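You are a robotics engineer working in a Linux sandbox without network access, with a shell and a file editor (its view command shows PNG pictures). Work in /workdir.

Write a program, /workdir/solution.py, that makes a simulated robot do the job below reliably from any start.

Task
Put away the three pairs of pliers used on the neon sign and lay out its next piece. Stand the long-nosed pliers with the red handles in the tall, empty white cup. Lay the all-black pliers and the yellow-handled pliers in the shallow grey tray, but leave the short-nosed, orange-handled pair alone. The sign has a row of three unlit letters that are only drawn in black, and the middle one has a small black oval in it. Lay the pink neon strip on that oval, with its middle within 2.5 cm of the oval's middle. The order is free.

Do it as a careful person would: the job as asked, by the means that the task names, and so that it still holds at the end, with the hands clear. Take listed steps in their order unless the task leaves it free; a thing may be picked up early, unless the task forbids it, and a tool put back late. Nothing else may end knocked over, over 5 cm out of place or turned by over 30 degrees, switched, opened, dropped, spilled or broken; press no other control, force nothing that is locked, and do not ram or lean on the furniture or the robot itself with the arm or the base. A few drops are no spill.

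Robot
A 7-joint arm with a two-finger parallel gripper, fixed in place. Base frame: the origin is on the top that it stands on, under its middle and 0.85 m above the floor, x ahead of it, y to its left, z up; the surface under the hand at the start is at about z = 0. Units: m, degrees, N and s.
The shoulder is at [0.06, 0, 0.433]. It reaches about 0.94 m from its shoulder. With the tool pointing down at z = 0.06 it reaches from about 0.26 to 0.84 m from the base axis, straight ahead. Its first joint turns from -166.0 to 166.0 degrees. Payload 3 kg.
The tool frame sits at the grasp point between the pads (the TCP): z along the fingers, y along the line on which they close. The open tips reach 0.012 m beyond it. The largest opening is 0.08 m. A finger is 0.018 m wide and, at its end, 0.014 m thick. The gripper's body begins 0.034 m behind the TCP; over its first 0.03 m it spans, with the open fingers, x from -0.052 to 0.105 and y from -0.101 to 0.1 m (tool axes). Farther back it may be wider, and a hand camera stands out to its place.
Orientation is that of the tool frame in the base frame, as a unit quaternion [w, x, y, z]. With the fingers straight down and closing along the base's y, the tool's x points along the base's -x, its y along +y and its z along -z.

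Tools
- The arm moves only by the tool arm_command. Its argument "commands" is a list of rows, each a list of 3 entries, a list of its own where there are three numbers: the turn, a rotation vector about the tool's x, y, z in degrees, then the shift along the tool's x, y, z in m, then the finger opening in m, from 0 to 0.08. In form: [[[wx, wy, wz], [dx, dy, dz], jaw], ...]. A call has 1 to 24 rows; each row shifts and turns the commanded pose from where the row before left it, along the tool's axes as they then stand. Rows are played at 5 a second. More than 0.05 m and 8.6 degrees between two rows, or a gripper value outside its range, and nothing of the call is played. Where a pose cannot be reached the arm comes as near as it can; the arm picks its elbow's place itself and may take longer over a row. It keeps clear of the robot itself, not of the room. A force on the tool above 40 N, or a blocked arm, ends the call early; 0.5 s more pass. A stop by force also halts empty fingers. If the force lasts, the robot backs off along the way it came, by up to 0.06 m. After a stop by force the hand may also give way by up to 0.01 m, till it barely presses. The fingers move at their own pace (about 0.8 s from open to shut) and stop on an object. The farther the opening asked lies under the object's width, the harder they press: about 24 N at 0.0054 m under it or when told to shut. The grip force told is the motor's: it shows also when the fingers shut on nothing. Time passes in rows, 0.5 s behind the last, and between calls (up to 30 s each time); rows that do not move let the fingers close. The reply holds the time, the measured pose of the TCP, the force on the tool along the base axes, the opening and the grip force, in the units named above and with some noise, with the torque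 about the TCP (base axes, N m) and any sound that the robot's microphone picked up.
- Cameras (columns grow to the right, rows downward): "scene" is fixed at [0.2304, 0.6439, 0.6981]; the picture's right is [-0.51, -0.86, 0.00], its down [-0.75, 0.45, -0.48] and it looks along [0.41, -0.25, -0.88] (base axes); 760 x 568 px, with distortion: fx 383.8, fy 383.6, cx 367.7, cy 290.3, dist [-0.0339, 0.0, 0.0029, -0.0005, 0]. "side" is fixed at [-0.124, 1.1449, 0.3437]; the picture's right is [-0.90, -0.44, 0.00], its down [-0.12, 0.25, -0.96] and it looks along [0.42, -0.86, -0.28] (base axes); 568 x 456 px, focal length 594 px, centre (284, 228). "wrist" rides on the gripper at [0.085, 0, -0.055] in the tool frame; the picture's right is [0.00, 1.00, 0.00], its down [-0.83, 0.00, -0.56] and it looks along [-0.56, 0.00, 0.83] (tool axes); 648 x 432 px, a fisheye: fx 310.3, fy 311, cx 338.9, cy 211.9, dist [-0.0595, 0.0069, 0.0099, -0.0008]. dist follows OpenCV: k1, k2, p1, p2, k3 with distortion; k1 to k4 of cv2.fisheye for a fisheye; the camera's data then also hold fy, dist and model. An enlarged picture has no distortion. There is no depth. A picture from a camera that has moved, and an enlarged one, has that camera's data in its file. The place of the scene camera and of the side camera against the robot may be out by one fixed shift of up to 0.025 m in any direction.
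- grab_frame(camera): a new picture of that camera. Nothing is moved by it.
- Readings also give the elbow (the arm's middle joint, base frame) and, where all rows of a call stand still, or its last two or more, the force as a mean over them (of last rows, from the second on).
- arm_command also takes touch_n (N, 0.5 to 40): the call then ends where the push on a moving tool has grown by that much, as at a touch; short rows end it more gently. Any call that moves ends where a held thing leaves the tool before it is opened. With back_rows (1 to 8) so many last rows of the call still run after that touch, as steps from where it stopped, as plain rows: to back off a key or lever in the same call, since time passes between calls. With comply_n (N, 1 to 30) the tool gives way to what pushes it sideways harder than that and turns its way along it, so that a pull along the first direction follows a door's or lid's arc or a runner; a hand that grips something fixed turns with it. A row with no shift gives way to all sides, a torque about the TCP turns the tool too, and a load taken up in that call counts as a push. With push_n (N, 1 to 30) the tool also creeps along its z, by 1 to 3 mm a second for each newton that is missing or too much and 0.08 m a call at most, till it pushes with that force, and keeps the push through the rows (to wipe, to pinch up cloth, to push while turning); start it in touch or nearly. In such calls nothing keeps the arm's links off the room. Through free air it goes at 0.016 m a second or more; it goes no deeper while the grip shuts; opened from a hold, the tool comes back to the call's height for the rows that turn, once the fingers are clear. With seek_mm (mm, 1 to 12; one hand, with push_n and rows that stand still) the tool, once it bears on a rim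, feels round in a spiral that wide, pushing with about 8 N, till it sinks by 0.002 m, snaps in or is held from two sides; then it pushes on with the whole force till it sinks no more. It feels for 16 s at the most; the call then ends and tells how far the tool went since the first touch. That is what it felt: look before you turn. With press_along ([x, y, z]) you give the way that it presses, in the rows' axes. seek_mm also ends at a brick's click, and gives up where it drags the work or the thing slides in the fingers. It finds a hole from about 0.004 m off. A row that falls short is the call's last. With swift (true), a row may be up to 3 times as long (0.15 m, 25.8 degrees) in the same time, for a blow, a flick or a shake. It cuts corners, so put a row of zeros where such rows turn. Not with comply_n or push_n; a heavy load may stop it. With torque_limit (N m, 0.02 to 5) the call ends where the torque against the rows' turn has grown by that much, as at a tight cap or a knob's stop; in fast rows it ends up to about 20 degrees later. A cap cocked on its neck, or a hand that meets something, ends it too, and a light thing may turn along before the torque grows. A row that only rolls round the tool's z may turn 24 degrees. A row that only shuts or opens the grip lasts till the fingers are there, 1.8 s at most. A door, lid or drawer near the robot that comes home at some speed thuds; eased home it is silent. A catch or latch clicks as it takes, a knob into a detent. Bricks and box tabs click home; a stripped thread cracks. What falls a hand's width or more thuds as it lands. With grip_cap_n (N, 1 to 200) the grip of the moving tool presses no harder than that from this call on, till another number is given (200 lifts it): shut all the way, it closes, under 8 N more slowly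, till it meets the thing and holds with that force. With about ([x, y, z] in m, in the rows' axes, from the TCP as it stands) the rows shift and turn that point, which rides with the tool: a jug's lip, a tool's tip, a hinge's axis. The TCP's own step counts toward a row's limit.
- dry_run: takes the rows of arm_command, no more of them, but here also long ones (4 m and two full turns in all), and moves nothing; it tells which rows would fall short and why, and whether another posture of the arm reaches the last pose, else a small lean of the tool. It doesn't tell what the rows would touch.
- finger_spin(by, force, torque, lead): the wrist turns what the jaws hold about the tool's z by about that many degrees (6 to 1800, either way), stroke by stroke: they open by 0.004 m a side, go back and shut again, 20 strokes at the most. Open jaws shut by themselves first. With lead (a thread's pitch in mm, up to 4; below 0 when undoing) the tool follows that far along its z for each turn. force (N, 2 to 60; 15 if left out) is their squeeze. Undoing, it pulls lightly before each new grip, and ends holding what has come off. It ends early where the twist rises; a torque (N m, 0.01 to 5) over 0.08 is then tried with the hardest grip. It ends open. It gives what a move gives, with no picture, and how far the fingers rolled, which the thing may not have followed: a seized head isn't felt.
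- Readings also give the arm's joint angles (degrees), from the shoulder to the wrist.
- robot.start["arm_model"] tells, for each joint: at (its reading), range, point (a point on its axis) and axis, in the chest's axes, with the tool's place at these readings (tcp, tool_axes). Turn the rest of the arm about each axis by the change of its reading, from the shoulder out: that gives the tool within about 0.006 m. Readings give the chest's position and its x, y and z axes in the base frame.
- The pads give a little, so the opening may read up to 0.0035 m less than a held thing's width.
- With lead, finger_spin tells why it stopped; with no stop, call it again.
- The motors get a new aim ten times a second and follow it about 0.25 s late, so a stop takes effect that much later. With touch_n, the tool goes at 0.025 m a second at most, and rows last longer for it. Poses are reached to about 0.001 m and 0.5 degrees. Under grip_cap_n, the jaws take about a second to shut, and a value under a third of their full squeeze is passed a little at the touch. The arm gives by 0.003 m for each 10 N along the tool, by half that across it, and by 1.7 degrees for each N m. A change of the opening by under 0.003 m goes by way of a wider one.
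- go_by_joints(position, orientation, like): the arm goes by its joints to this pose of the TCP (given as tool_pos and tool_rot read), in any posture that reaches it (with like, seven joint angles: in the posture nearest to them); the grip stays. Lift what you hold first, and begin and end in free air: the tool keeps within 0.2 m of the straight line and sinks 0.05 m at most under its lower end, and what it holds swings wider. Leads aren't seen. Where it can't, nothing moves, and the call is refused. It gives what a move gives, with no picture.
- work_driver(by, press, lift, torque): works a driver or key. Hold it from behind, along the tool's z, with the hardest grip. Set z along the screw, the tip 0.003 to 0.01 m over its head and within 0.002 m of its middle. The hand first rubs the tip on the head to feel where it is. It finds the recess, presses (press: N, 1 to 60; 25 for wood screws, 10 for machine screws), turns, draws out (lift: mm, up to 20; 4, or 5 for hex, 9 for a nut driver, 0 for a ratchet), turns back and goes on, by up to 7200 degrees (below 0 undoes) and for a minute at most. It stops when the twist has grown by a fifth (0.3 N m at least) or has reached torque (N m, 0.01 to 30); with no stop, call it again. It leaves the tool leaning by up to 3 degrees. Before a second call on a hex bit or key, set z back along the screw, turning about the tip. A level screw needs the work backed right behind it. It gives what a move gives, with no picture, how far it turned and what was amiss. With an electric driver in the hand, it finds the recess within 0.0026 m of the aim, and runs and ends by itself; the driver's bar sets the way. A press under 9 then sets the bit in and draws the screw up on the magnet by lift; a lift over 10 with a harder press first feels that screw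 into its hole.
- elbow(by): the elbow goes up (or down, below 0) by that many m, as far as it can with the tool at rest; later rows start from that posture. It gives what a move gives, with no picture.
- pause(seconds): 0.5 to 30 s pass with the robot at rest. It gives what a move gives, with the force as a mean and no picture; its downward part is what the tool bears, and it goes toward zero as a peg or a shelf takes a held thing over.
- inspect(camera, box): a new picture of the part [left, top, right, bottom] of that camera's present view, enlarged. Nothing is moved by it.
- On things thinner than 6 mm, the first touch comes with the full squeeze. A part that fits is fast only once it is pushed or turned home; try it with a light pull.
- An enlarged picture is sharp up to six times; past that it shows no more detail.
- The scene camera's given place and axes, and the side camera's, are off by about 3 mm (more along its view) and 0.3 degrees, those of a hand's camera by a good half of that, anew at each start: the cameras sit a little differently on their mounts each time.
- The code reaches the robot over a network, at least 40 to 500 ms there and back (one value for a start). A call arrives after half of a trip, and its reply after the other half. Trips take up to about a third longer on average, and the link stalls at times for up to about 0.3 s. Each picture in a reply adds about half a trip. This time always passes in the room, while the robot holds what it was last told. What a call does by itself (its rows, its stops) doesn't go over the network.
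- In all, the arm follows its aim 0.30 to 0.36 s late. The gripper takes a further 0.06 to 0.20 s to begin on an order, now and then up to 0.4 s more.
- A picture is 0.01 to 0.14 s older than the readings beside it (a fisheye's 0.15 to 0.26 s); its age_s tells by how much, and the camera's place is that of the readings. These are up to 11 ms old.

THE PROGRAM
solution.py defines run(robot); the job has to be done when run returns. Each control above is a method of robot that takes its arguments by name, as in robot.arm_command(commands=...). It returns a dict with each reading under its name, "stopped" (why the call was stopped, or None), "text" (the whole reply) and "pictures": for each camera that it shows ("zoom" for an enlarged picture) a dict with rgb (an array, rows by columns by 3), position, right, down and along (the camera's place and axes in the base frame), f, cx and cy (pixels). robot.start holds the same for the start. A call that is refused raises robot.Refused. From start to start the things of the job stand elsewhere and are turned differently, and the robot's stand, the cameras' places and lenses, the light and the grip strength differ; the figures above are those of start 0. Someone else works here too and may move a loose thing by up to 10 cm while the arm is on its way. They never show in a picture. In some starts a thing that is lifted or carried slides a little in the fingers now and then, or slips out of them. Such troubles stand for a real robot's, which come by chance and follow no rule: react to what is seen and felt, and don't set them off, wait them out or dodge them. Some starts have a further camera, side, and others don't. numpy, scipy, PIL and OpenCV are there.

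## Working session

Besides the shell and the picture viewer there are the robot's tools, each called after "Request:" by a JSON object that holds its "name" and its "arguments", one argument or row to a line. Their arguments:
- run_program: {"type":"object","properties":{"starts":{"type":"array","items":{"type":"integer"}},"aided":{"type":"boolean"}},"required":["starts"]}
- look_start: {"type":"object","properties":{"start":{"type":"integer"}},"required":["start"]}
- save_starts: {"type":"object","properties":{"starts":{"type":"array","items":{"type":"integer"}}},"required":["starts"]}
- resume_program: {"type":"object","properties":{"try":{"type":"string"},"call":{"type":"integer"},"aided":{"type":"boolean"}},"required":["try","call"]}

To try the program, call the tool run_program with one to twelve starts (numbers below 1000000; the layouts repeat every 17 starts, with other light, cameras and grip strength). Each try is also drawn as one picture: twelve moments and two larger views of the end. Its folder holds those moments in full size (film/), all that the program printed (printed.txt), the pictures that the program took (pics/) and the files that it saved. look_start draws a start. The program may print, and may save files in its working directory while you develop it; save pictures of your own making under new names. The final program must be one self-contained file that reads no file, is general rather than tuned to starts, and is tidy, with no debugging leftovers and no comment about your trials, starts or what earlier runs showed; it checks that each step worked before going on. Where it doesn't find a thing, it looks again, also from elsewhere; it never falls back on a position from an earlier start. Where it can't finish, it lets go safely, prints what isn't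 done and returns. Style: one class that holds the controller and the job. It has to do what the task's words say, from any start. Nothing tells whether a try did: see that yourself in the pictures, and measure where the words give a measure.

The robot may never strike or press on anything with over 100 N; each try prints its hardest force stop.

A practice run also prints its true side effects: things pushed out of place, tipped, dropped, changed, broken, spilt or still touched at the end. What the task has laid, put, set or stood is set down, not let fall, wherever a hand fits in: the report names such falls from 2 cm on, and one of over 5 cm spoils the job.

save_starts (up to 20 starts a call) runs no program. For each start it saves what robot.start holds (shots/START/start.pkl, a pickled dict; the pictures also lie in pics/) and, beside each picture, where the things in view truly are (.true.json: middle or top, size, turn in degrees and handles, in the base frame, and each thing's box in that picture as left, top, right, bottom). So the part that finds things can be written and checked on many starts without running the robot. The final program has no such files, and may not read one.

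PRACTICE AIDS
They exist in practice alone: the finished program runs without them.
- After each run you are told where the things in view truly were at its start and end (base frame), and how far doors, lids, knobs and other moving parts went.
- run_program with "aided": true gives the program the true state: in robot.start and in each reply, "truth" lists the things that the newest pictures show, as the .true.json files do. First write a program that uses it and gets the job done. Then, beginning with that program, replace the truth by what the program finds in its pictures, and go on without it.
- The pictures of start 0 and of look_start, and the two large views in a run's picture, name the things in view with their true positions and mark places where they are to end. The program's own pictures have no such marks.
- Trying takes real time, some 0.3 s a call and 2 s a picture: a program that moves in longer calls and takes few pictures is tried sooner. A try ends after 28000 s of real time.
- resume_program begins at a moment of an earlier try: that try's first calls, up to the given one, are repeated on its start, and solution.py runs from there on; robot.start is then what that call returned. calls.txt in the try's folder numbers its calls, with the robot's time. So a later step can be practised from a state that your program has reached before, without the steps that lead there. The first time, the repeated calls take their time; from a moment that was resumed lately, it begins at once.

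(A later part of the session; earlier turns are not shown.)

Request:
{"name": "run_program", "arguments": {
  "starts": [2101,2102,2103,2104,2105,2106,2107,2108,2109,2110,2111,2113],
  "aided": false
}}

```text
start 2101: the program ran to its end; ended at 405 s after 190 calls; force stops 0; side effects: none; picture: runs/035_start2101/film.png
truly, at the start (base frame, m): long nose pliers middle [0.45, 0.056, 0.009], turned -104.0 degrees; white pen cup top [0.094, 0.47, 0.004], turned -32.0 degrees; black side pliers middle [0.528, 0.043, 0.009], turned 87.0 degrees; tray for cut strokes top [0.412, 0.7, 0.003], turned 90.0 degrees; yellow and black pliers middle [0.578, -0.029, 0.009], turned 113.0 degrees; pink neon piece middle [0.397, 0.378, 0.01], turned 90.0 degrees; upper letter outline top [0.485, 0.243, 0.004], turned 90.0 degrees; length of soft neon flex middle [0.186, 0.29, 0.005]
truly, at the end (base frame, m): long nose pliers middle [0.081, 0.467, 0.084], turned -17.0 degrees; white pen cup top [0.094, 0.47, 0.004], turned -32.0 degrees; black side pliers middle [0.432, 0.677, 0.009], turned -151.0 degrees; tray for cut strokes top [0.412, 0.7, 0.003], turned 90.0 degrees; yellow and black pliers middle [0.353, 0.699, 0.009], turned 61.0 degrees; pink neon piece middle [0.487, 0.221, 0.01], turned 33.0 degrees; upper letter outline top [0.485, 0.243, 0.004], turned 90.0 degrees; moving handle of the long nose pliers middle [0.083, 0.488, 0.103], turned to 7.2 degrees (shut 0.0, open 32.0); length of soft neon flex middle [0.186, 0.29, 0.005]
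truly, parts that move: moving handle of the black side pliers turns from 0 (shut) to 32 (open) degrees: 0 at the start, 0 to 0 on the way, 0 at the end; moving handle of the long nose pliers turns from 0 (shut) to 32 (open) degrees: 0 at the start, 0 to 7.2 on the way, 7.2 at the end; moving handle of the yellow and black pliers turns from 0 (shut) to 32 (open) degrees: -0 at the start, -0 to -0 on the way, -0 at the end; segment turns from -60 (shut) to 60 (open) degrees: -0 at the start, -0 to -0 on the way, -0 at the end; segment turns from -60 (shut) to 60 (open) degrees: -0 at the start, -0 to -0 on the way, -0 at the end; segment turns from -60 (shut) to 60 (open) degrees: -0 at the start, -0 to -0 on the way, -0 at the end; segment turns from -60 (shut) to 60 (open) degrees: 0 at the start, 0 to 0 on the way, 0 at the end; segment turns from -60 (shut) to 60 (open) degrees: 0 at the start, 0 to 0 on the way, 0 at the end
pink strip onto the oval: the fingers did not get round it
All done.

start 2102: the program ran to its end; ended at 790 s after 370 calls; force stops 0; side effects: none; picture: runs/035_start2102/film.png
truly, at the start (base frame, m): long nose pliers middle [0.45, 0.106, 0.009], turned -104.0 degrees; white pen cup top [0.159, 0.692, 0.004], turned 98.0 degrees; black side pliers middle [0.528, 0.093, 0.009], turned 87.0 degrees; tray for cut strokes top [0.413, 0.75, 0.003], turned 90.0 degrees; yellow and black pliers middle [0.578, 0.021, 0.009], turned 113.0 degrees; pink neon piece middle [0.397, 0.428, 0.01], turned 90.0 degrees; upper letter outline top [0.485, 0.292, 0.004], turned 90.0 degrees; soldering iron middle [0.398, -0.123, 0.107], turned -54.0 degrees; moving handle of the black side pliers middle [0.51, 0.094,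 0.009], turned to 0.0 degrees (shut 0.0, open 32.0); moving handle of the long nose pliers middle [0.471, 0.122, 0.009], turned to 0.0 degrees (shut 0.0, open 32.0); moving handle of the yellow and black pliers middle [0.563, 0.008, 0.009], turned to -0.0 degrees (shut 0.0, open 32.0); glue bottle middle [0.65, 0.1, 0.044], turned 110.0 degrees; shorter bendable neon piece middle [0.654, -0.028, 0.01], turned -10.0 degrees; segment middle [0.664, -0.03, 0.01], turned to -0.0 degrees (shut -60.0, open 60.0); segment middle [0.672, -0.031, 0.01], turned to -0.0 degrees (shut -60.0, open 60.0); temperature dial middle [0.436, -0.179, 0.066], turned to 180.0 degrees (shut 0.0, open 270.0)
truly, at the end (base frame, m): long nose pliers middle [0.151, 0.685, 0.082], turned -7.0 degrees; white pen cup top [0.16, 0.692, 0.004], turned 97.0 degrees; black side pliers middle [0.411, 0.733, 0.009], turned -154.0 degrees; tray for cut strokes top [0.412, 0.749, 0.003], turned 90.0 degrees; yellow and black pliers middle [0.349, 0.767, 0.009], turned -117.0 degrees; pink neon piece middle [0.492, 0.268, 0.01], turned 65.0 degrees; upper letter outline top [0.485, 0.292, 0.004], turned 90.0 degrees; moving handle of the long nose pliers middle [0.143, 0.702, 0.101], turned to -0.0 degrees (shut 0.0, open 32.0); moving handle of the yellow and black pliers middle [0.37, 0.763, 0.009], turned to -0.0 degrees (shut 0.0, open 32.0); marker pen middle [0.23, 0.9, 0.009], turned 170.0 degrees; moving handle of the black side pliers middle [0.42, 0.717, 0.009], turned to 0.0 degrees (shut 0.0, open 32.0)
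truly, parts that move: moving handle of the black side pliers turns from 0 (shut) to 32 (open) degrees: 0 at the start, 0 to 0.1 on the way, 0 at the end; moving handle of the long nose pliers turns from 0 (shut) to 32 (open) degrees: 0 at the start, 0 to 0 on the way, -0 at the end; moving handle of the yellow and black pliers turns from 0 (shut) to 32 (open) degrees: -0 at the start, -0 to -0 on the way, -0 at the end; segment turns from -60 (shut) to 60 (open) degrees: -0 at the start, -0 to -0 on the way, -0 at the end; segment turns from -60 (shut) to 60 (open) degrees: -0 at the start, -0 to -0 on the way, -0 at the end; temperature dial turns from 0 (shut) to 270 (open) degrees: 180 at the start, 180 to 180 on the way, 180 at the end; segment turns from -60 (shut) to 60 (open) degrees: 0 at the start, 0 to 0 on the way, 0 at the end; segment turns from -60 (shut) to 60 (open) degrees: 0 at the start, 0 to 0 on the way, 0 at the end
black pliers into the tray: it slipped out of the fingers
black pliers into the tray: it slipped out of the fingers
black pliers into the tray: it slipped out of the fingers
yellow pliers into the tray: it slipped out of the fingers
yellow pliers into the tray: it slipped out of the fingers
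pink strip onto the oval: it slipped out of the fingers
All done.

start 2103: the program ran to its end; ended at 395 s after 171 calls; force stops 0; side effects: none; picture: runs/035_start2103/film.png
truly, at the start (base frame, m): long nose pliers middle [0.45, 0.006, 0.009], turned -104.0 degrees; white pen cup top [0.03, 0.577, 0.004], turned 178.0 degrees; black side pliers middle [0.528, -0.007, 0.009], turned 87.0 degrees; tray for cut strokes top [0.412, 0.65, 0.003], turned 90.0 degrees; yellow and black pliers middle [0.578, -0.079, 0.009], turned 113.0 degrees; pink neon piece middle [0.397, 0.328, 0.01], turned 90.0 degrees; upper letter outline top [0.485, 0.193, 0.004], turned 90.0 degrees; soldering iron middle [0.398, -0.223, 0.107], turned -54.0 degrees; moving handle of the black side pliers middle [0.51, -0.006, 0.009], turned to 0.0 degrees (shut 0.0, open 32.0); moving handle of the long nose pliers middle [0.471, 0.022, 0.009], turned to 0.0 degrees (shut 0.0, open 32.0); moving handle of the yellow and black pliers middle [0.563, -0.092, 0.009], turned to -0.0 degrees (shut 0.0, open 32.0); temperature dial middle [0.436, -0.279, 0.066], turned to 180.0 degrees (shut 0.0, open 270.0); soldering station switch middle [0.454, -0.268, 0.037], turned to 12.0 degrees (shut -12.0, open 12.0); glue bottle middle [0.65, 0.0, 0.044], turned 110.0 degrees; soldering station middle [0.382, -0.27, 0.057], turned 120.0 degrees; solder reel middle [0.198, -0.056, 0.016], turned -80.0 degrees
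truly, at the end (base frame, m): long nose pliers middle [0.025, 0.575, 0.082], turned -8.0 degrees; white pen cup top [0.034, 0.578, 0.004], turned 179.0 degrees; black side pliers middle [0.444, 0.63, 0.009], turned 29.0 degrees; tray for cut strokes top [0.412, 0.65, 0.003], turned 90.0 degrees; yellow and black pliers middle [0.357, 0.671, 0.009], turned 62.0 degrees; pink neon piece middle [0.493, 0.168, 0.01], turned 33.0 degrees; upper letter outline top [0.485, 0.193, 0.004], turned 90.0 degrees; moving handle of the long nose pliers middle [0.019, 0.592, 0.101], turned to -0.0 degrees (shut 0.0, open 32.0); marker pen middle [0.23, 0.8, 0.009], turned 170.0 degrees
truly, parts that move: moving handle of the black side pliers turns from 0 (shut) to 32 (open) degrees: 0 at the start, 0 to 0 on the way, 0 at the end; moving handle of the long nose pliers turns from 0 (shut) to 32 (open) degrees: 0 at the start, 0 to 0 on the way, -0 at the end; moving handle of the yellow and black pliers turns from 0 (shut) to 32 (open) degrees: -0 at the start, -0 to -0 on the way, -0 at the end; temperature dial turns from 0 (shut) to 270 (open) degrees: 180 at the start, 180 to 180 on the way, 180 at the end; soldering station switch turns from -12 (shut) to 12 (open) degrees: 12 at the start, 12 to 12 on the way, 12 at the end; segment turns from -60 (shut) to 60 (open) degrees: 0 at the start, 0 to 0 on the way, 0 at the end; segment turns from -60 (shut) to 60 (open) degrees: 0 at the start, 0 to 0 on the way, 0 at the end; segment turns from -60 (shut) to 60 (open) degrees: 0 at the start, 0 to 0 on the way, 0 at the end
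All done.

start 2104: the program ran to its end; ended at 346 s after 171 calls; force stops 0; side effects: none; picture: runs/035_start2104/film.png
truly, at the start (base frame, m): long nose pliers middle [0.45, 0.056, 0.009], turned -104.0 degrees; white pen cup top [0.182, 0.693, 0.004], turned 161.0 degrees; black side pliers middle [0.528, 0.043, 0.009], turned 87.0 degrees; tray for cut strokes top [0.412, 0.7, 0.003], turned 90.0 degrees; yellow and black pliers middle [0.578, -0.029, 0.009], turned 113.0 degrees; pink neon piece middle [0.397, 0.378, 0.01], turned 90.0 degrees; upper letter outline top [0.485, 0.243, 0.004], turned 90.0 degrees; neon sign middle [0.622, 0.226, 0.008], turned 90.0 degrees; moving handle of the long nose pliers middle [0.471, 0.072, 0.009], turned to 0.0 degrees (shut 0.0, open 32.0); length of soft neon flex middle [0.186, 0.29, 0.005]; moving handle of the black side pliers middle [0.51, 0.044, 0.009], turned to 0.0 degrees (shut 0.0, open 32.0); neon flex coil middle [0.706, 0.569, 0.039], turned 90.0 degrees
truly, at the end (base frame, m): long nose pliers middle [0.175, 0.692, 0.082], turned -32.0 degrees; white pen cup top [0.184, 0.692, 0.004], turned 161.0 degrees; black side pliers middle [0.426, 0.679, 0.009], turned -151.0 degrees; tray for cut strokes top [0.412, 0.7, 0.003], turned 90.0 degrees; yellow and black pliers middle [0.351, 0.712, 0.009], turned -119.0 degrees; pink neon piece middle [0.492, 0.219, 0.01], turned 35.0 degrees; upper letter outline top [0.485, 0.243, 0.004], turned 90.0 degrees; moving handle of the long nose pliers middle [0.176, 0.71, 0.101], turned to -0.0 degrees (shut 0.0, open 32.0); marker pen middle [0.23, 0.85, 0.009], turned 170.0 degrees; moving handle of the yellow and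 black pliers middle [0.371, 0.708, 0.009], turned to -0.0 degrees (shut 0.0, open 32.0); small spray bottle trigger middle [0.21, 1.069, 0.18], turned to -0.0 degrees (shut 0.0, open 20.0); moving handle of the black side pliers middle [0.435, 0.662, 0.009], turned to 0.0 degrees (shut 0.0, open 32.0); sponge middle [0.21, 0.98, 0.016]
truly, parts that move: moving handle of the long nose pliers turns from 0 (shut) to 32 (open) degrees: 0 at the start, 0 to 0 on the way, -0 at the end; moving handle of the black side pliers turns from 0 (shut) to 32 (open) degrees: 0 at the start, 0 to 0 on the way, 0 at the end; moving handle of the yellow and black pliers turns from 0 (shut) to 32 (open) degrees: -0 at the start, -0 to -0 on the way, -0 at the end; temperature dial turns from 0 (shut) to 270 (open) degrees: 180 at the start, 180 to 180 on the way, 180 at the end; soldering station switch turns from -12 (shut) to 12 (open) degrees: 12 at the start, 12 to 12 on the way, 12 at the end; segment turns from -60 (shut) to 60 (open) degrees: 0 at the start, 0 to 0 on the way, 0 at the end; segment turns from -60 (shut) to 60 (open) degrees: 0 at the start, 0 to 0 on the way, 0 at the end; segment turns from -60 (shut) to 60 (open) degrees: 0 at the start, 0 to 0 on the way, 0 at the end
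All done.

start 2105: the program ran to its end; ended at 1085 s after 572 calls; force stops 0; side effects: none; picture: runs/035_start2105/film.png
truly, at the start (base frame, m): long nose pliers middle [0.45, 0.056, 0.009], turned -104.0 degrees; white pen cup top [0.081, 0.575, 0.004], turned -40.0 degrees; black side pliers middle [0.528, 0.043, 0.009], turned 87.0 degrees; tray for cut strokes top [0.413, 0.7, 0.003], turned 90.0 degrees; yellow and black pliers middle [0.578, -0.029, 0.009], turned 113.0 degrees; pink neon piece middle [0.397, 0.378, 0.01], turned 90.0 degrees; upper letter outline top [0.485, 0.242, 0.004], turned 90.0 degrees; length of soft neon flex middle [0.186, 0.289, 0.005]; moving handle of the long nose pliers middle [0.471, 0.072, 0.009], turned to 0.0 degrees (shut 0.0, open 32.0); neon sign middle [0.622, 0.226, 0.008], turned 90.0 degrees; moving handle of the black side pliers middle [0.51, 0.044, 0.009], turned to 0.0 degrees (shut 0.0, open 32.0); solder reel middle [0.198, -0.006, 0.016], turned -80.0 degrees; segment middle [0.669, 0.214, 0.01], turned to 0.0 degrees (shut -60.0, open 60.0); segment middle [0.668, 0.204, 0.01], turned to 0.0 degrees (shut -60.0, open 60.0); segment middle [0.667, 0.194, 0.01], turned to 0.0 degrees (shut -60.0, open 60.0); longer bendable neon piece middle [0.666, 0.182, 0.01], turned 84.0 degrees
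truly, at the end (base frame, m): long nose pliers middle [0.084, 0.584, 0.082], turned -4.0 degrees; white pen cup top [0.09, 0.577, 0.004], turned -48.0 degrees; black side pliers middle [0.437, 0.677, 0.009], turned -151.0 degrees; tray for cut strokes top [0.413, 0.7, 0.003], turned 90.0 degrees; yellow and black pliers middle [0.355, 0.689, 0.009], turned 60.0 degrees; pink neon piece middle [0.489, 0.219, 0.01], turned 33.0 degrees; upper letter outline top [0.485, 0.242, 0.004], turned 90.0 degrees; moving handle of the long nose pliers middle [0.073, 0.568, 0.1], turned to -0.0 degrees (shut 0.0, open 32.0); moving handle of the yellow and black pliers middle [0.335, 0.694, 0.009], turned to -0.0 degrees (shut 0.0, open 32.0); marker pen middle [0.23, 0.85, 0.009], turned 170.0 degrees
truly, parts that move: moving handle of the long nose pliers turns from 0 (shut) to 32 (open) degrees: 0 at the start, 0 to 9.9 on the way, -0 at the end; moving handle of the black side pliers turns from 0 (shut) to 32 (open) degrees: 0 at the start, 0 to 0 on the way, 0 at the end; segment turns from -60 (shut) to 60 (open) degrees: 0 at the start, 0 to 0 on the way, 0 at the end; segment turns from -60 (shut) to 60 (open) degrees: 0 at the start, 0 to 0 on the way, 0 at the end; segment turns from -60 (shut) to 60 (open) degrees: 0 at the start, 0 to 0 on the way, 0 at the end; moving handle of the yellow and black pliers turns from 0 (shut) to 32 (open) degrees: -0 at the start, -0 to -0 on the way, -0 at the end; segment turns from -60 (shut) to 60 (open) degrees: -0 at the start, -0 to -0 on the way, -0 at the end; segment turns from -60 (shut) to 60 (open) degrees: -0 at the start, -0 to -0 on the way, -0 at the end
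red pliers into the cup: it slipped out of the fingers
red pliers into the cup: it slipped out of the fingers
red pliers into the cup: it slipped out of the fingers
red pliers into the cup: no grasp is sure
red pliers into the cup: it slipped out of the fingers
red pliers into the cup: it slipped out of the fingers
All done.

start 2106: the program ran to its end; ended at 355 s after 171 calls; force stops 0; side effects: none; picture: runs/035_start2106/film.png
truly, at the start (base frame, m): long nose pliers middle [0.45, 0.006, 0.009], turned -104.0 degrees; white pen cup top [0.067, 0.562, 0.004], turned 20.0 degrees; black side pliers middle [0.528, -0.007, 0.009], turned 87.0 degrees; tray for cut strokes top [0.413, 0.65, 0.003], turned 90.0 degrees; yellow and black pliers middle [0.578, -0.079, 0.009], turned 113.0 degrees; pink neon piece middle [0.397, 0.328, 0.01], turned 90.0 degrees; upper letter outline top [0.485, 0.192, 0.004], turned 90.0 degrees; length of soft neon flex middle [0.186, 0.239, 0.005]
truly, at the end (base frame, m): long nose pliers middle [0.062, 0.553, 0.082], turned -8.0 degrees; white pen cup top [0.07, 0.562, 0.004], turned 19.0 degrees; black side pliers middle [0.435, 0.627, 0.009], turned 29.0 degrees; tray for cut strokes top [0.412, 0.65, 0.003], turned 90.0 degrees; yellow and black pliers middle [0.368, 0.685, 0.009], turned 32.0 degrees; pink neon piece middle [0.491, 0.167, 0.01], turned 32.0 degrees; upper letter outline top [0.485, 0.192, 0.004], turned 90.0 degrees; moving handle of the long nose pliers middle [0.054, 0.57, 0.1], turned to -0.0 degrees (shut 0.0, open 32.0); marker pen middle [0.23, 0.8, 0.009], turned 170.0 degrees; moving handle of the yellow and black pliers middle [0.353, 0.699, 0.009],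 turned to -0.0 degrees (shut 0.0, open 32.0)
truly, parts that move: moving handle of the black side pliers turns from 0 (shut) to 32 (open) degrees: 0 at the start, 0 to 0 on the way, 0 at the end; moving handle of the long nose pliers turns from 0 (shut) to 32 (open) degrees: 0 at the start, 0 to 0 on the way, -0 at the end; moving handle of the yellow and black pliers turns from 0 (shut) to 32 (open) degrees: -0 at the start, -0 to -0 on the way, -0 at the end; segment turns from -60 (shut) to 60 (open) degrees: 0 at the start, 0 to 0 on the way, 0 at the end; segment turns from -60 (shut) to 60 (open) degrees: 0 at the start, 0 to 0 on the way, 0 at the end; segment turns from -60 (shut) to 60 (open) degrees: -0 at the start, -0 to -0 on the way, -0 at the end; segment turns from -60 (shut) to 60 (open) degrees: 0 at the start, 0 to 0 on the way, 0 at the end; segment turns from -60 (shut) to 60 (open) degrees: 0 at the start, 0 to 0 on the way, 0 at the end
All done.

start 2107: the program ran to its end; ended at 347 s after 171 calls; force stops 0; side effects: none; picture: runs/035_start2107/film.png
truly, at the start (base frame, m): long nose pliers middle [0.45, 0.056, 0.009], turned -104.0 degrees; white pen cup top [0.083, 0.573, 0.004], turned 179.0 degrees; black side pliers middle [0.528, 0.043, 0.009], turned 87.0 degrees; tray for cut strokes top [0.412, 0.7, 0.003], turned 90.0 degrees; yellow and black pliers middle [0.578, -0.029, 0.009], turned 113.0 degrees; pink neon piece middle [0.397, 0.378, 0.01], turned 90.0 degrees; upper letter outline top [0.485, 0.243, 0.004], turned 90.0 degrees; soldering iron middle [0.398, -0.173, 0.107], turned -54.0 degrees; temperature dial middle [0.436, -0.229, 0.066], turned to 180.0 degrees (shut 0.0,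 open 270.0); soldering station switch middle [0.454, -0.218, 0.037], turned to 12.0 degrees (shut -12.0, open 12.0); moving handle of the yellow and black pliers middle [0.563, -0.042, 0.009], turned to -0.0 degrees (shut 0.0, open 32.0); soldering station middle [0.382, -0.22, 0.057], turned 120.0 degrees; moving handle of the black side pliers middle [0.51, 0.044, 0.009], turned to 0.0 degrees (shut 0.0, open 32.0); moving handle of the long nose pliers middle [0.471, 0.072, 0.009], turned to 0.0 degrees (shut 0.0, open 32.0); glue bottle middle [0.65, 0.05, 0.044], turned 110.0 degrees; nearly used up roll of clear tape middle [0.628, -0.278, 0.023], turned 90.0 degrees
truly, at the end (base frame, m): long nose pliers middle [0.078, 0.568, 0.082], turned -7.0 degrees; white pen cup top [0.085, 0.573, 0.004], turned 179.0 degrees; black side pliers middle [0.429, 0.68, 0.009], turned -151.0 degrees; tray for cut strokes top [0.412, 0.7, 0.003], turned 90.0 degrees; yellow and black pliers middle [0.348, 0.709, 0.009], turned -118.0 degrees; pink neon piece middle [0.5, 0.223, 0.01], turned 33.0 degrees; upper letter outline top [0.485, 0.243, 0.004], turned 90.0 degrees; moving handle of the long nose pliers middle [0.07, 0.584, 0.1], turned to 0.0 degrees (shut 0.0, open 32.0); marker pen middle [0.23, 0.85, 0.009], turned 170.0 degrees; moving handle of the yellow and black pliers middle [0.368, 0.705, 0.009], turned to -0.0 degrees (shut 0.0, open 32.0)
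truly, parts that move: temperature dial turns from 0 (shut) to 270 (open) degrees: 180 at the start, 180 to 180 on the way, 180 at the end; soldering station switch turns from -12 (shut) to 12 (open) degrees: 12 at the start, 12 to 12 on the way, 12 at the end; moving handle of the yellow and black pliers turns from 0 (shut) to 32 (open) degrees: -0 at the start, -0 to -0 on the way, -0 at the end; moving handle of the black side pliers turns from 0 (shut) to 32 (open) degrees: 0 at the start, 0 to 0 on the way, 0 at the end; moving handle of the long nose pliers turns from 0 (shut) to 32 (open) degrees: 0 at the start, 0 to 0 on the way, 0 at the end; segment turns from -60 (shut) to 60 (open) degrees: 0 at the start, 0 to 0 on the way, 0 at the end; segment turns from -60 (shut) to 60 (open) degrees: 0 at the start, 0 to 0 on the way, 0 at the end; segment turns from -60 (shut) to 60 (open) degrees: 0 at the start, 0 to 0 on the way, 0 at the end
All done.

start 2108: the program ran to its end; ended at 354 s after 171 calls; force stops 0; side effects: none; picture: runs/035_start2108/film.png
truly, at the start (base frame, m): long nose pliers middle [0.45, 0.006, 0.009], turned -104.0 degrees; white pen cup top [0.163, 0.507, 0.004], turned 41.0 degrees; black side pliers middle [0.528, -0.007, 0.009], turned 87.0 degrees; tray for cut strokes top [0.412, 0.65, 0.003], turned 90.0 degrees; yellow and black pliers middle [0.578, -0.079, 0.009], turned 113.0 degrees; pink neon piece middle [0.397, 0.328, 0.01], turned 90.0 degrees; upper letter outline top [0.485, 0.193, 0.004], turned 90.0 degrees; moving handle of the long nose pliers middle [0.471, 0.022, 0.009], turned to 0.0 degrees (shut 0.0, open 32.0); moving handle of the black side pliers middle [0.51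, -0.006, 0.009], turned to 0.0 degrees (shut 0.0, open 32.0); soldering iron middle [0.398, -0.223, 0.107], turned -54.0 degrees; glue bottle middle [0.65, 0.0, 0.044], turned 110.0 degrees; moving handle of the yellow and black pliers middle [0.563, -0.092, 0.009], turned to -0.0 degrees (shut 0.0, open 32.0); longer bendable neon piece middle [0.666, 0.132, 0.01], turned 84.0 degrees; segment middle [0.667, 0.145, 0.01], turned to 0.0 degrees (shut -60.0, open 60.0); neon sign middle [0.622, 0.176, 0.008], turned 90.0 degrees; shorter bendable neon piece middle [0.654, -0.128, 0.01], turned -10.0 degrees
truly, at the end (base frame, m): long nose pliers middle [0.155, 0.502, 0.082], turned -23.0 degrees; white pen cup top [0.164, 0.507, 0.004], turned 41.0 degrees; black side pliers middle [0.435, 0.629, 0.009], turned 30.0 degrees; tray for cut strokes top [0.412, 0.65, 0.003], turned 90.0 degrees; yellow and black pliers middle [0.369, 0.688, 0.009], turned 30.0 degrees; pink neon piece middle [0.491, 0.171, 0.01], turned 35.0 degrees; upper letter outline top [0.485, 0.193, 0.004], turned 90.0 degrees; moving handle of the long nose pliers middle [0.152, 0.521, 0.1], turned to -0.0 degrees (shut 0.0, open 32.0); moving handle of the yellow and black pliers middle [0.354, 0.703, 0.009], turned to -0.0 degrees (shut 0.0, open 32.0); marker pen middle [0.23, 0.8, 0.009], turned 170.0 degrees; moving handle of the black side pliers middle [0.426, 0.646, 0.009], turned to 0.0 degrees (shut 0.0, open 32.0); length of soft neon flex middle [0.186, 0.24, 0.005]
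truly, parts that move: moving handle of the long nose pliers turns from 0 (shut) to 32 (open) degrees: 0 at the start, 0 to 0 on the way, -0 at the end; moving handle of the black side pliers turns from 0 (shut) to 32 (open) degrees: 0 at the start, 0 to 0 on the way, 0 at the end; moving handle of the yellow and black pliers turns from 0 (shut) to 32 (open) degrees: -0 at the start, -0 to -0 on the way, -0 at the end; segment turns from -60 (shut) to 60 (open) degrees: 0 at the start, 0 to 0 on the way, 0 at the end; segment turns from -60 (shut) to 60 (open) degrees: 0 at the start, 0 to 0 on the way, 0 at the end; segment turns from -60 (shut) to 60 (open) degrees: 0 at the start, 0 to 0 on the way, 0 at the end; segment turns from -60 (shut) to 60 (open) degrees: 0 at the start, 0 to 0 on the way, 0 at the end; segment turns from -60 (shut) to 60 (open) degrees: -0 at the start, -0 to -0 on the way, -0 at the end
All done.

start 2109: the program ran to its end; ended at 441 s after 191 calls; force stops 0; side effects: none; picture: runs/035_start2109/film.png
truly, at the start (base frame, m): long nose pliers middle [0.45, 0.056, 0.009], turned -104.0 degrees; white pen cup top [0.123, 0.628, 0.004], turned 19.0 degrees; black side pliers middle [0.528, 0.043, 0.009], turned 87.0 degrees; tray for cut strokes top [0.413, 0.7, 0.003], turned 90.0 degrees; yellow and black pliers middle [0.578, -0.029, 0.009], turned 113.0 degrees; pink neon piece middle [0.397, 0.378, 0.01], turned 90.0 degrees; upper letter outline top [0.485, 0.242, 0.004], turned 90.0 degrees; moving handle of the long nose pliers middle [0.471, 0.072, 0.009], turned to 0.0 degrees (shut 0.0, open 32.0); moving handle of the black side pliers middle [0.51, 0.044, 0.009], turned to 0.0 degrees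 (shut 0.0, open 32.0); glue bottle middle [0.65, 0.05, 0.044], turned 110.0 degrees; soldering iron middle [0.398, -0.173, 0.107], turned -54.0 degrees; moving handle of the yellow and black pliers middle [0.563, -0.042, 0.009], turned to -0.0 degrees (shut 0.0, open 32.0); longer bendable neon piece middle [0.666, 0.182, 0.01], turned 84.0 degrees; segment middle [0.667, 0.194, 0.01], turned to 0.0 degrees (shut -60.0, open 60.0); neon sign middle [0.622, 0.226, 0.008], turned 90.0 degrees; segment middle [0.668, 0.204, 0.01], turned to 0.0 degrees (shut -60.0, open 60.0)
truly, at the end (base frame, m): long nose pliers middle [0.112, 0.621, 0.084], turned -4.0 degrees; white pen cup top [0.124, 0.628, 0.004], turned 19.0 degrees; black side pliers middle [0.43, 0.678, 0.009], turned -151.0 degrees; tray for cut strokes top [0.413, 0.7, 0.003], turned 90.0 degrees; yellow and black pliers middle [0.354, 0.702, 0.009], turned 62.0 degrees; pink neon piece middle [0.491, 0.218, 0.01], turned 33.0 degrees; upper letter outline top [0.485, 0.242, 0.004], turned 90.0 degrees; moving handle of the long nose pliers middle [0.104, 0.638, 0.103], turned to 0.0 degrees (shut 0.0, open 32.0); moving handle of the yellow and black pliers middle [0.334, 0.706, 0.009], turned to -0.0 degrees (shut 0.0, open 32.0); marker pen middle [0.23, 0.85, 0.009], turned 170.0 degrees
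truly, parts that move: moving handle of the long nose pliers turns from 0 (shut) to 32 (open) degrees: 0 at the start, 0 to 0 on the way, 0 at the end; moving handle of the black side pliers turns from 0 (shut) to 32 (open) degrees: 0 at the start, 0 to 0 on the way, 0 at the end; moving handle of the yellow and black pliers turns from 0 (shut) to 32 (open) degrees: -0 at the start, -0 to -0 on the way, -0 at the end; segment turns from -60 (shut) to 60 (open) degrees: 0 at the start, 0 to 0 on the way, 0 at the end; segment turns from -60 (shut) to 60 (open) degrees: 0 at the start, 0 to 0 on the way, 0 at the end; segment turns from -60 (shut) to 60 (open) degrees: 0 at the start, 0 to 0 on the way, 0 at the end; segment turns from -60 (shut) to 60 (open) degrees: -0 at the start, -0 to -0 on the way, -0 at the end; segment turns from -60 (shut) to 60 (open) degrees: -0 at the start, -0 to -0 on the way, -0 at the end
yellow pliers into the tray: it slipped out of the fingers
All done.

start 2110: the program ran to its end; ended at 413 s after 193 calls; force stops 0; side effects: none; picture: runs/035_start2110/film.png
truly, at the start (base frame, m): long nose pliers middle [0.45, 0.056, 0.009], turned -104.0 degrees; white pen cup top [0.042, 0.647, 0.004], turned 101.0 degrees; black side pliers middle [0.528, 0.043, 0.009], turned 87.0 degrees; tray for cut strokes top [0.412, 0.7, 0.003], turned 90.0 degrees; yellow and black pliers middle [0.578, -0.029, 0.009], turned 113.0 degrees; pink neon piece middle [0.397, 0.378, 0.01], turned 90.0 degrees; upper letter outline top [0.485, 0.243, 0.004], turned 90.0 degrees; neon sign middle [0.622, 0.226, 0.008], turned 90.0 degrees; segment middle [0.668, 0.205, 0.01], turned to 0.0 degrees (shut -60.0, open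 60.0); segment middle [0.667, 0.195, 0.01], turned to 0.0 degrees (shut -60.0, open 60.0); moving handle of the long nose pliers middle [0.471, 0.072, 0.009], turned to 0.0 degrees (shut 0.0, open 32.0); segment middle [0.669, 0.215, 0.01], turned to 0.0 degrees (shut -60.0, open 60.0); longer bendable neon piece middle [0.666, 0.182, 0.01], turned 84.0 degrees; moving handle of the black side pliers middle [0.51, 0.044, 0.009], turned to 0.0 degrees (shut 0.0, open 32.0); glue bottle middle [0.65, 0.05, 0.044], turned 110.0 degrees; moving handle of the yellow and black pliers middle [0.563, -0.042, 0.009], turned to -0.0 degrees (shut 0.0, open 32.0)
truly, at the end (base frame, m): long nose pliers middle [0.059, 0.637, 0.086], turned 167.0 degrees; white pen cup top [0.042, 0.647, 0.004], turned 101.0 degrees; black side pliers middle [0.437, 0.674, 0.009], turned -150.0 degrees; tray for cut strokes top [0.412, 0.7, 0.003], turned 90.0 degrees; yellow and black pliers middle [0.357, 0.69, 0.009], turned 63.0 degrees; pink neon piece middle [0.492, 0.219, 0.01], turned 26.0 degrees; upper letter outline top [0.485, 0.243, 0.004], turned 90.0 degrees; moving handle of the long nose pliers middle [0.069, 0.651, 0.106], turned to -0.0 degrees (shut 0.0, open 32.0); marker pen middle [0.23, 0.85, 0.009], turned 170.0 degrees; moving handle of the yellow and black pliers middle [0.336, 0.694, 0.009], turned to -0.0 degrees (shut 0.0, open 32.0)
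truly, parts that move: segment turns from -60 (shut) to 60 (open) degrees: 0 at the start, 0 to 0 on the way, 0 at the end; segment turns from -60 (shut) to 60 (open) degrees: 0 at the start, 0 to 0 on the way, 0 at the end; moving handle of the long nose pliers turns from 0 (shut) to 32 (open) degrees: 0 at the start, 0 to 0 on the way, -0 at the end; segment turns from -60 (shut) to 60 (open) degrees: 0 at the start, 0 to 0 on the way, 0 at the end; moving handle of the black side pliers turns from 0 (shut) to 32 (open) degrees: 0 at the start, 0 to 0 on the way, 0 at the end; moving handle of the yellow and black pliers turns from 0 (shut) to 32 (open) degrees: -0 at the start, -0 to -0 on the way, -0 at the end; segment turns from -60 (shut) to 60 (open) degrees: -0 at the start, -0 to -0 on the way, -0 at the end; segment turns from -60 (shut) to 60 (open) degrees: -0 at the start, -0 to -0 on the way, -0 at the end
pink strip onto the oval: the fingers did not get round it
All done.

start 2111: the program ran to its end; ended at 347 s after 173 calls; force stops 0; side effects: none; picture: runs/035_start2111/film.png
truly, at the start (base frame, m): long nose pliers middle [0.45, 0.056, 0.009], turned -104.0 degrees; white pen cup top [0.015, 0.635, 0.004], turned 35.0 degrees; black side pliers middle [0.528, 0.043, 0.009], turned 87.0 degrees; tray for cut strokes top [0.413, 0.7, 0.003], turned 90.0 degrees; yellow and black pliers middle [0.578, -0.029, 0.009], turned 113.0 degrees; pink neon piece middle [0.397, 0.378, 0.01], turned 90.0 degrees; upper letter outline top [0.485, 0.242, 0.004], turned 90.0 degrees; length of soft neon flex middle [0.186, 0.289, 0.005]; moving handle of the long nose pliers middle [0.471, 0.072, 0.009], turned to 0.0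 degrees (shut 0.0, open 32.0); neon sign middle [0.622, 0.226, 0.008], turned 90.0 degrees; moving handle of the black side pliers middle [0.51, 0.044, 0.009], turned to 0.0 degrees (shut 0.0, open 32.0); segment middle [0.669, 0.214, 0.01], turned to 0.0 degrees (shut -60.0, open 60.0); segment middle [0.668, 0.204, 0.01], turned to 0.0 degrees (shut -60.0, open 60.0); segment middle [0.667, 0.194, 0.01], turned to 0.0 degrees (shut -60.0, open 60.0); solder reel middle [0.198, -0.006, 0.016], turned -80.0 degrees; longer bendable neon piece middle [0.666, 0.182, 0.01], turned 84.0 degrees
truly, at the end (base frame, m): long nose pliers middle [0.011, 0.628, 0.082], turned -13.0 degrees; white pen cup top [0.019, 0.634, 0.004], turned 35.0 degrees; black side pliers middle [0.39, 0.687, 0.009], turned 29.0 degrees; tray for cut strokes top [0.413, 0.7, 0.003], turned 90.0 degrees; yellow and black pliers middle [0.451, 0.662, 0.009], turned -149.0 degrees; pink neon piece middle [0.495, 0.22, 0.01], turned 35.0 degrees; upper letter outline top [0.485, 0.242, 0.004], turned 90.0 degrees; moving handle of the long nose pliers middle [0.005, 0.646, 0.101], turned to -0.0 degrees (shut 0.0, open 32.0); marker pen middle [0.23, 0.85, 0.009], turned 170.0 degrees
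truly, parts that move: moving handle of the long nose pliers turns from 0 (shut) to 32 (open) degrees: 0 at the start, 0 to 0 on the way, -0 at the end; moving handle of the black side pliers turns from 0 (shut) to 32 (open) degrees: 0 at the start, 0 to 0 on the way, 0 at the end; segment turns from -60 (shut) to 60 (open) degrees: 0 at the start, 0 to 0 on the way, 0 at the end; segment turns from -60 (shut) to 60 (open) degrees: 0 at the start, 0 to 0 on the way, 0 at the end; segment turns from -60 (shut) to 60 (open) degrees: 0 at the start, 0 to 0 on the way, 0 at the end; moving handle of the yellow and black pliers turns from 0 (shut) to 32 (open) degrees: -0 at the start, -0 to -0 on the way, -0 at the end; segment turns from -60 (shut) to 60 (open) degrees: -0 at the start, -0 to -0 on the way, -0 at the end; segment turns from -60 (shut) to 60 (open) degrees: -0 at the start, -0 to -0 on the way, -0 at the end
All done.

start 2113: the program ran to its end; ended at 372 s after 172 calls; force stops 0; side effects: none; picture: runs/035_start2113/film.png
truly, at the start (base frame, m): long nose pliers middle [0.322, -0.314, 0.009], turned -149.0 degrees; white pen cup top [0.348, 0.387, 0.004], turned 135.0 degrees; black side pliers middle [0.368, -0.379, 0.009], turned 42.0 degrees; tray for cut strokes top [0.751, 0.168, 0.003], turned 45.0 degrees; yellow and black pliers middle [0.353, -0.465, 0.009], turned 68.0 degrees; pink neon piece middle [0.512, -0.049, 0.01], turned 45.0 degrees; upper letter outline top [0.479, -0.207, 0.004], turned 45.0 degrees; length of soft neon flex middle [0.301, 0.038, 0.005]; neon flex coil middle [0.866, -0.132, 0.039], turned 45.0 degrees
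truly, at the end (base frame, m): long nose pliers middle [0.339, 0.387, 0.082], turned -41.0 degrees; white pen cup top [0.349, 0.387, 0.004], turned 135.0 degrees; black side pliers middle [0.749, 0.137, 0.009], turned -16.0 degrees; tray for cut strokes top [0.751, 0.168, 0.003], turned 45.0 degrees; yellow and black pliers middle [0.748, 0.226, 0.009], turned -13.0 degrees; pink neon piece middle [0.469, -0.225, 0.01], turned -42.0 degrees; upper letter outline top [0.479, -0.207, 0.004], turned 45.0 degrees; moving handle of the long nose pliers middle [0.343, 0.405, 0.101], turned to -0.0 degrees (shut 0.0, open 32.0)
truly, parts that move: moving handle of the black side pliers turns from 0 (shut) to 32 (open) degrees: 0 at the start, 0 to 0 on the way, -0 at the end; moving handle of the long nose pliers turns from 0 (shut) to 32 (open) degrees: 0 at the start, 0 to 0 on the way, -0 at the end; segment turns from -60 (shut) to 60 (open) degrees: 0 at the start, 0 to 0 on the way, 0 at the end; moving handle of the yellow and black pliers turns from 0 (shut) to 32 (open) degrees: -0 at the start, -0 to -0 on the way, -0 at the end; segment turns from -60 (shut) to 60 (open) degrees: 0 at the start, 0 to 0 on the way, 0 at the end; segment turns from -60 (shut) to 60 (open) degrees: 0 at the start, 0 to 0 on the way, 0 at the end; segment turns from -60 (shut) to 60 (open) degrees: -0 at the start, -0 to -0 on the way, -0 at the end; segment turns from -60 (shut) to 60 (open) degrees: -0 at the start, -0 to -0 on the way, -0 at the end
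All done.
```

View /workdir/runs/035_start2105/film.png

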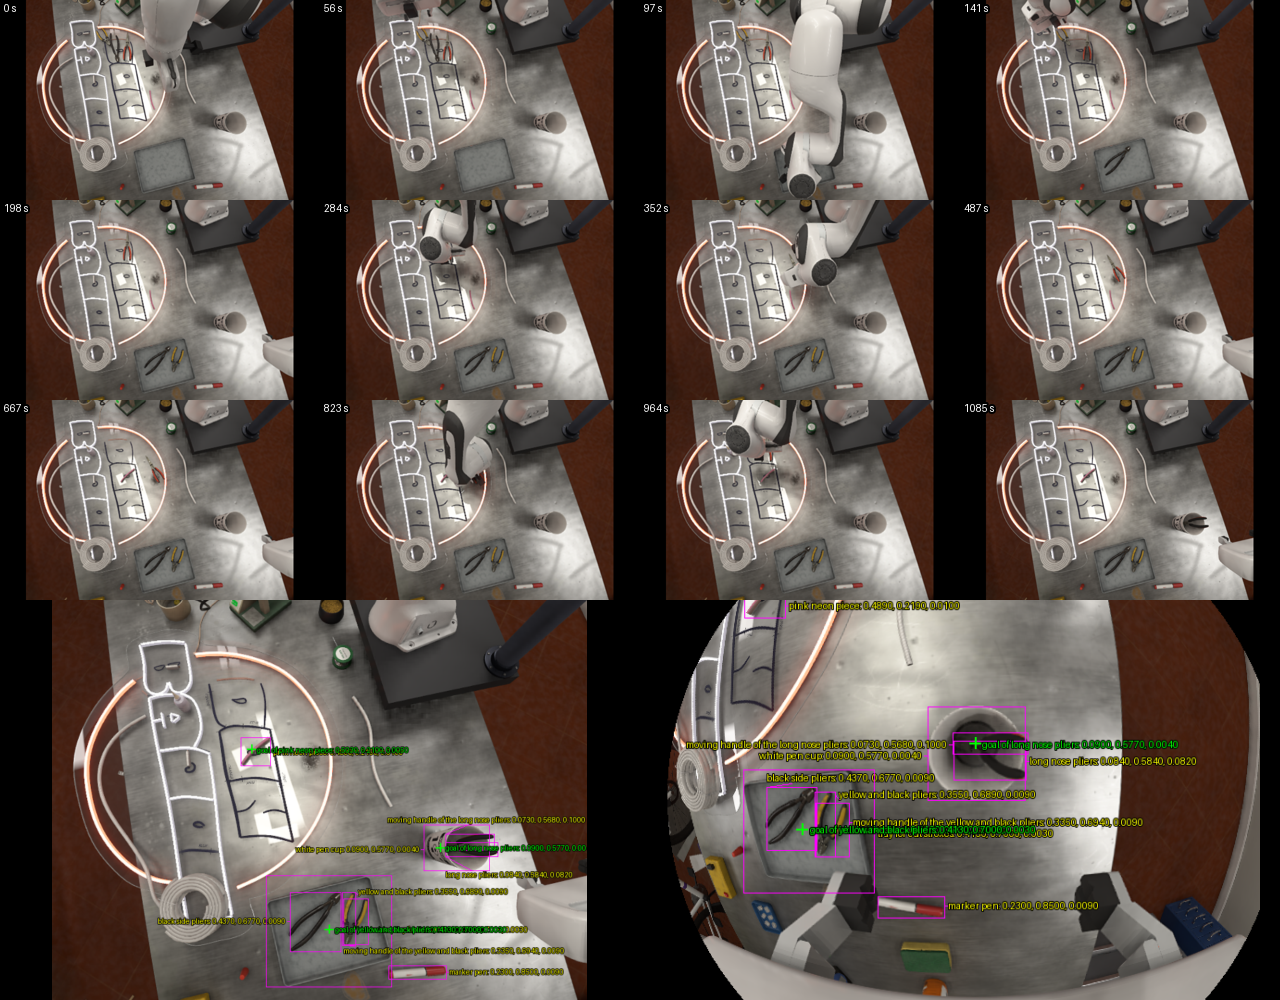

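```bash
cd /workdir && cmp solution.py runs/035_start2113/solution.py && cmp solution.py runs/033_start160/solution.py && echo "same file as tried" && python3 -m py_compile solution.py && grep -nE "open\(|truth|pickle|imwrite|\.save|np\.load|import os|sleep" solution.py; echo "--- per-start messages"; for d in runs/033_* runs/034_* runs/035_*; do printf "%s slips=%s misses=%s last=%s\n" $(basename $d) $(grep -c slipped $d/printed.txt) $(grep -c "did not get round" $d/printed.txt) "$(tail -1 $d/printed.txt)"; done | tee /tmp/sum.txt; echo "starts with slips: $(grep -vc 'slips=0' /tmp/sum.txt); with missed grips: $(grep -vc 'misses=0' /tmp/sum.txt)"; cat runs/03[345]_*/printed.txt | sort | uniq -c | sort -rn
```

```text
same file as tried
--- per-start messages
033_start160 slips=2 misses=0 last=All done.
033_start161 slips=1 misses=0 last=All done.
033_start162 slips=4 misses=0 last=All done.
033_start163 slips=0 misses=0 last=All done.
033_start164 slips=0 misses=1 last=All done.
033_start165 slips=0 misses=0 last=All done.
033_start166 slips=0 misses=0 last=All done.
033_start167 slips=2 misses=1 last=All done.
033_start168 slips=1 misses=0 last=All done.
033_start169 slips=1 misses=0 last=All done.
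033_start170 slips=0 misses=1 last=All done.
033_start175 slips=0 misses=0 last=All done.
034_start1001 slips=2 misses=0 last=All done.
034_start171 slips=0 misses=0 last=All done.
034_start172 slips=0 misses=0 last=All done.
034_start173 slips=0 misses=1 last=All done.
034_start174 slips=1 misses=0 last=All done.
034_start176 slips=1 misses=0 last=All done.
034_start192 slips=0 misses=0 last=All done.
034_start2002 slips=0 misses=0 last=All done.
034_start3003 slips=0 misses=0 last=All done.
034_start40004 slips=2 misses=1 last=All done.
034_start500005 slips=0 misses=0 last=All done.
034_start777777 slips=0 misses=1 last=All done.
035_start2101 slips=0 misses=1 last=All done.
035_start2102 slips=6 misses=0 last=All done.
035_start2103 slips=0 misses=0 last=All done.
035_start2104 slips=0 misses=0 last=All done.
035_start2105 slips=5 misses=0 last=All done.
035_start2106 slips=0 misses=0 last=All done.
035_start2107 slips=0 misses=0 last=All done.
035_start2108 slips=0 misses=0 last=All done.
035_start2109 slips=1 misses=0 last=All done.
035_start2110 slips=0 misses=1 last=All done.
035_start2111 slips=0 misses=0 last=All done.
035_start2113 slips=0 misses=0 last=All done.
starts with slips: 13; with missed grips: 8
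     36 All done.
     11 yellow pliers into the tray: it slipped out of the fingers
     10 red pliers into the cup: it slipped out of the fingers
      5 pink strip onto the oval: the fingers did not get round it
      5 black pliers into the tray: it slipped out of the fingers
      3 red pliers into the cup: the fingers did not get round it
      3 pink strip onto the oval: it slipped out of the fingers
      1 red pliers into the cup: no grasp is sure
```

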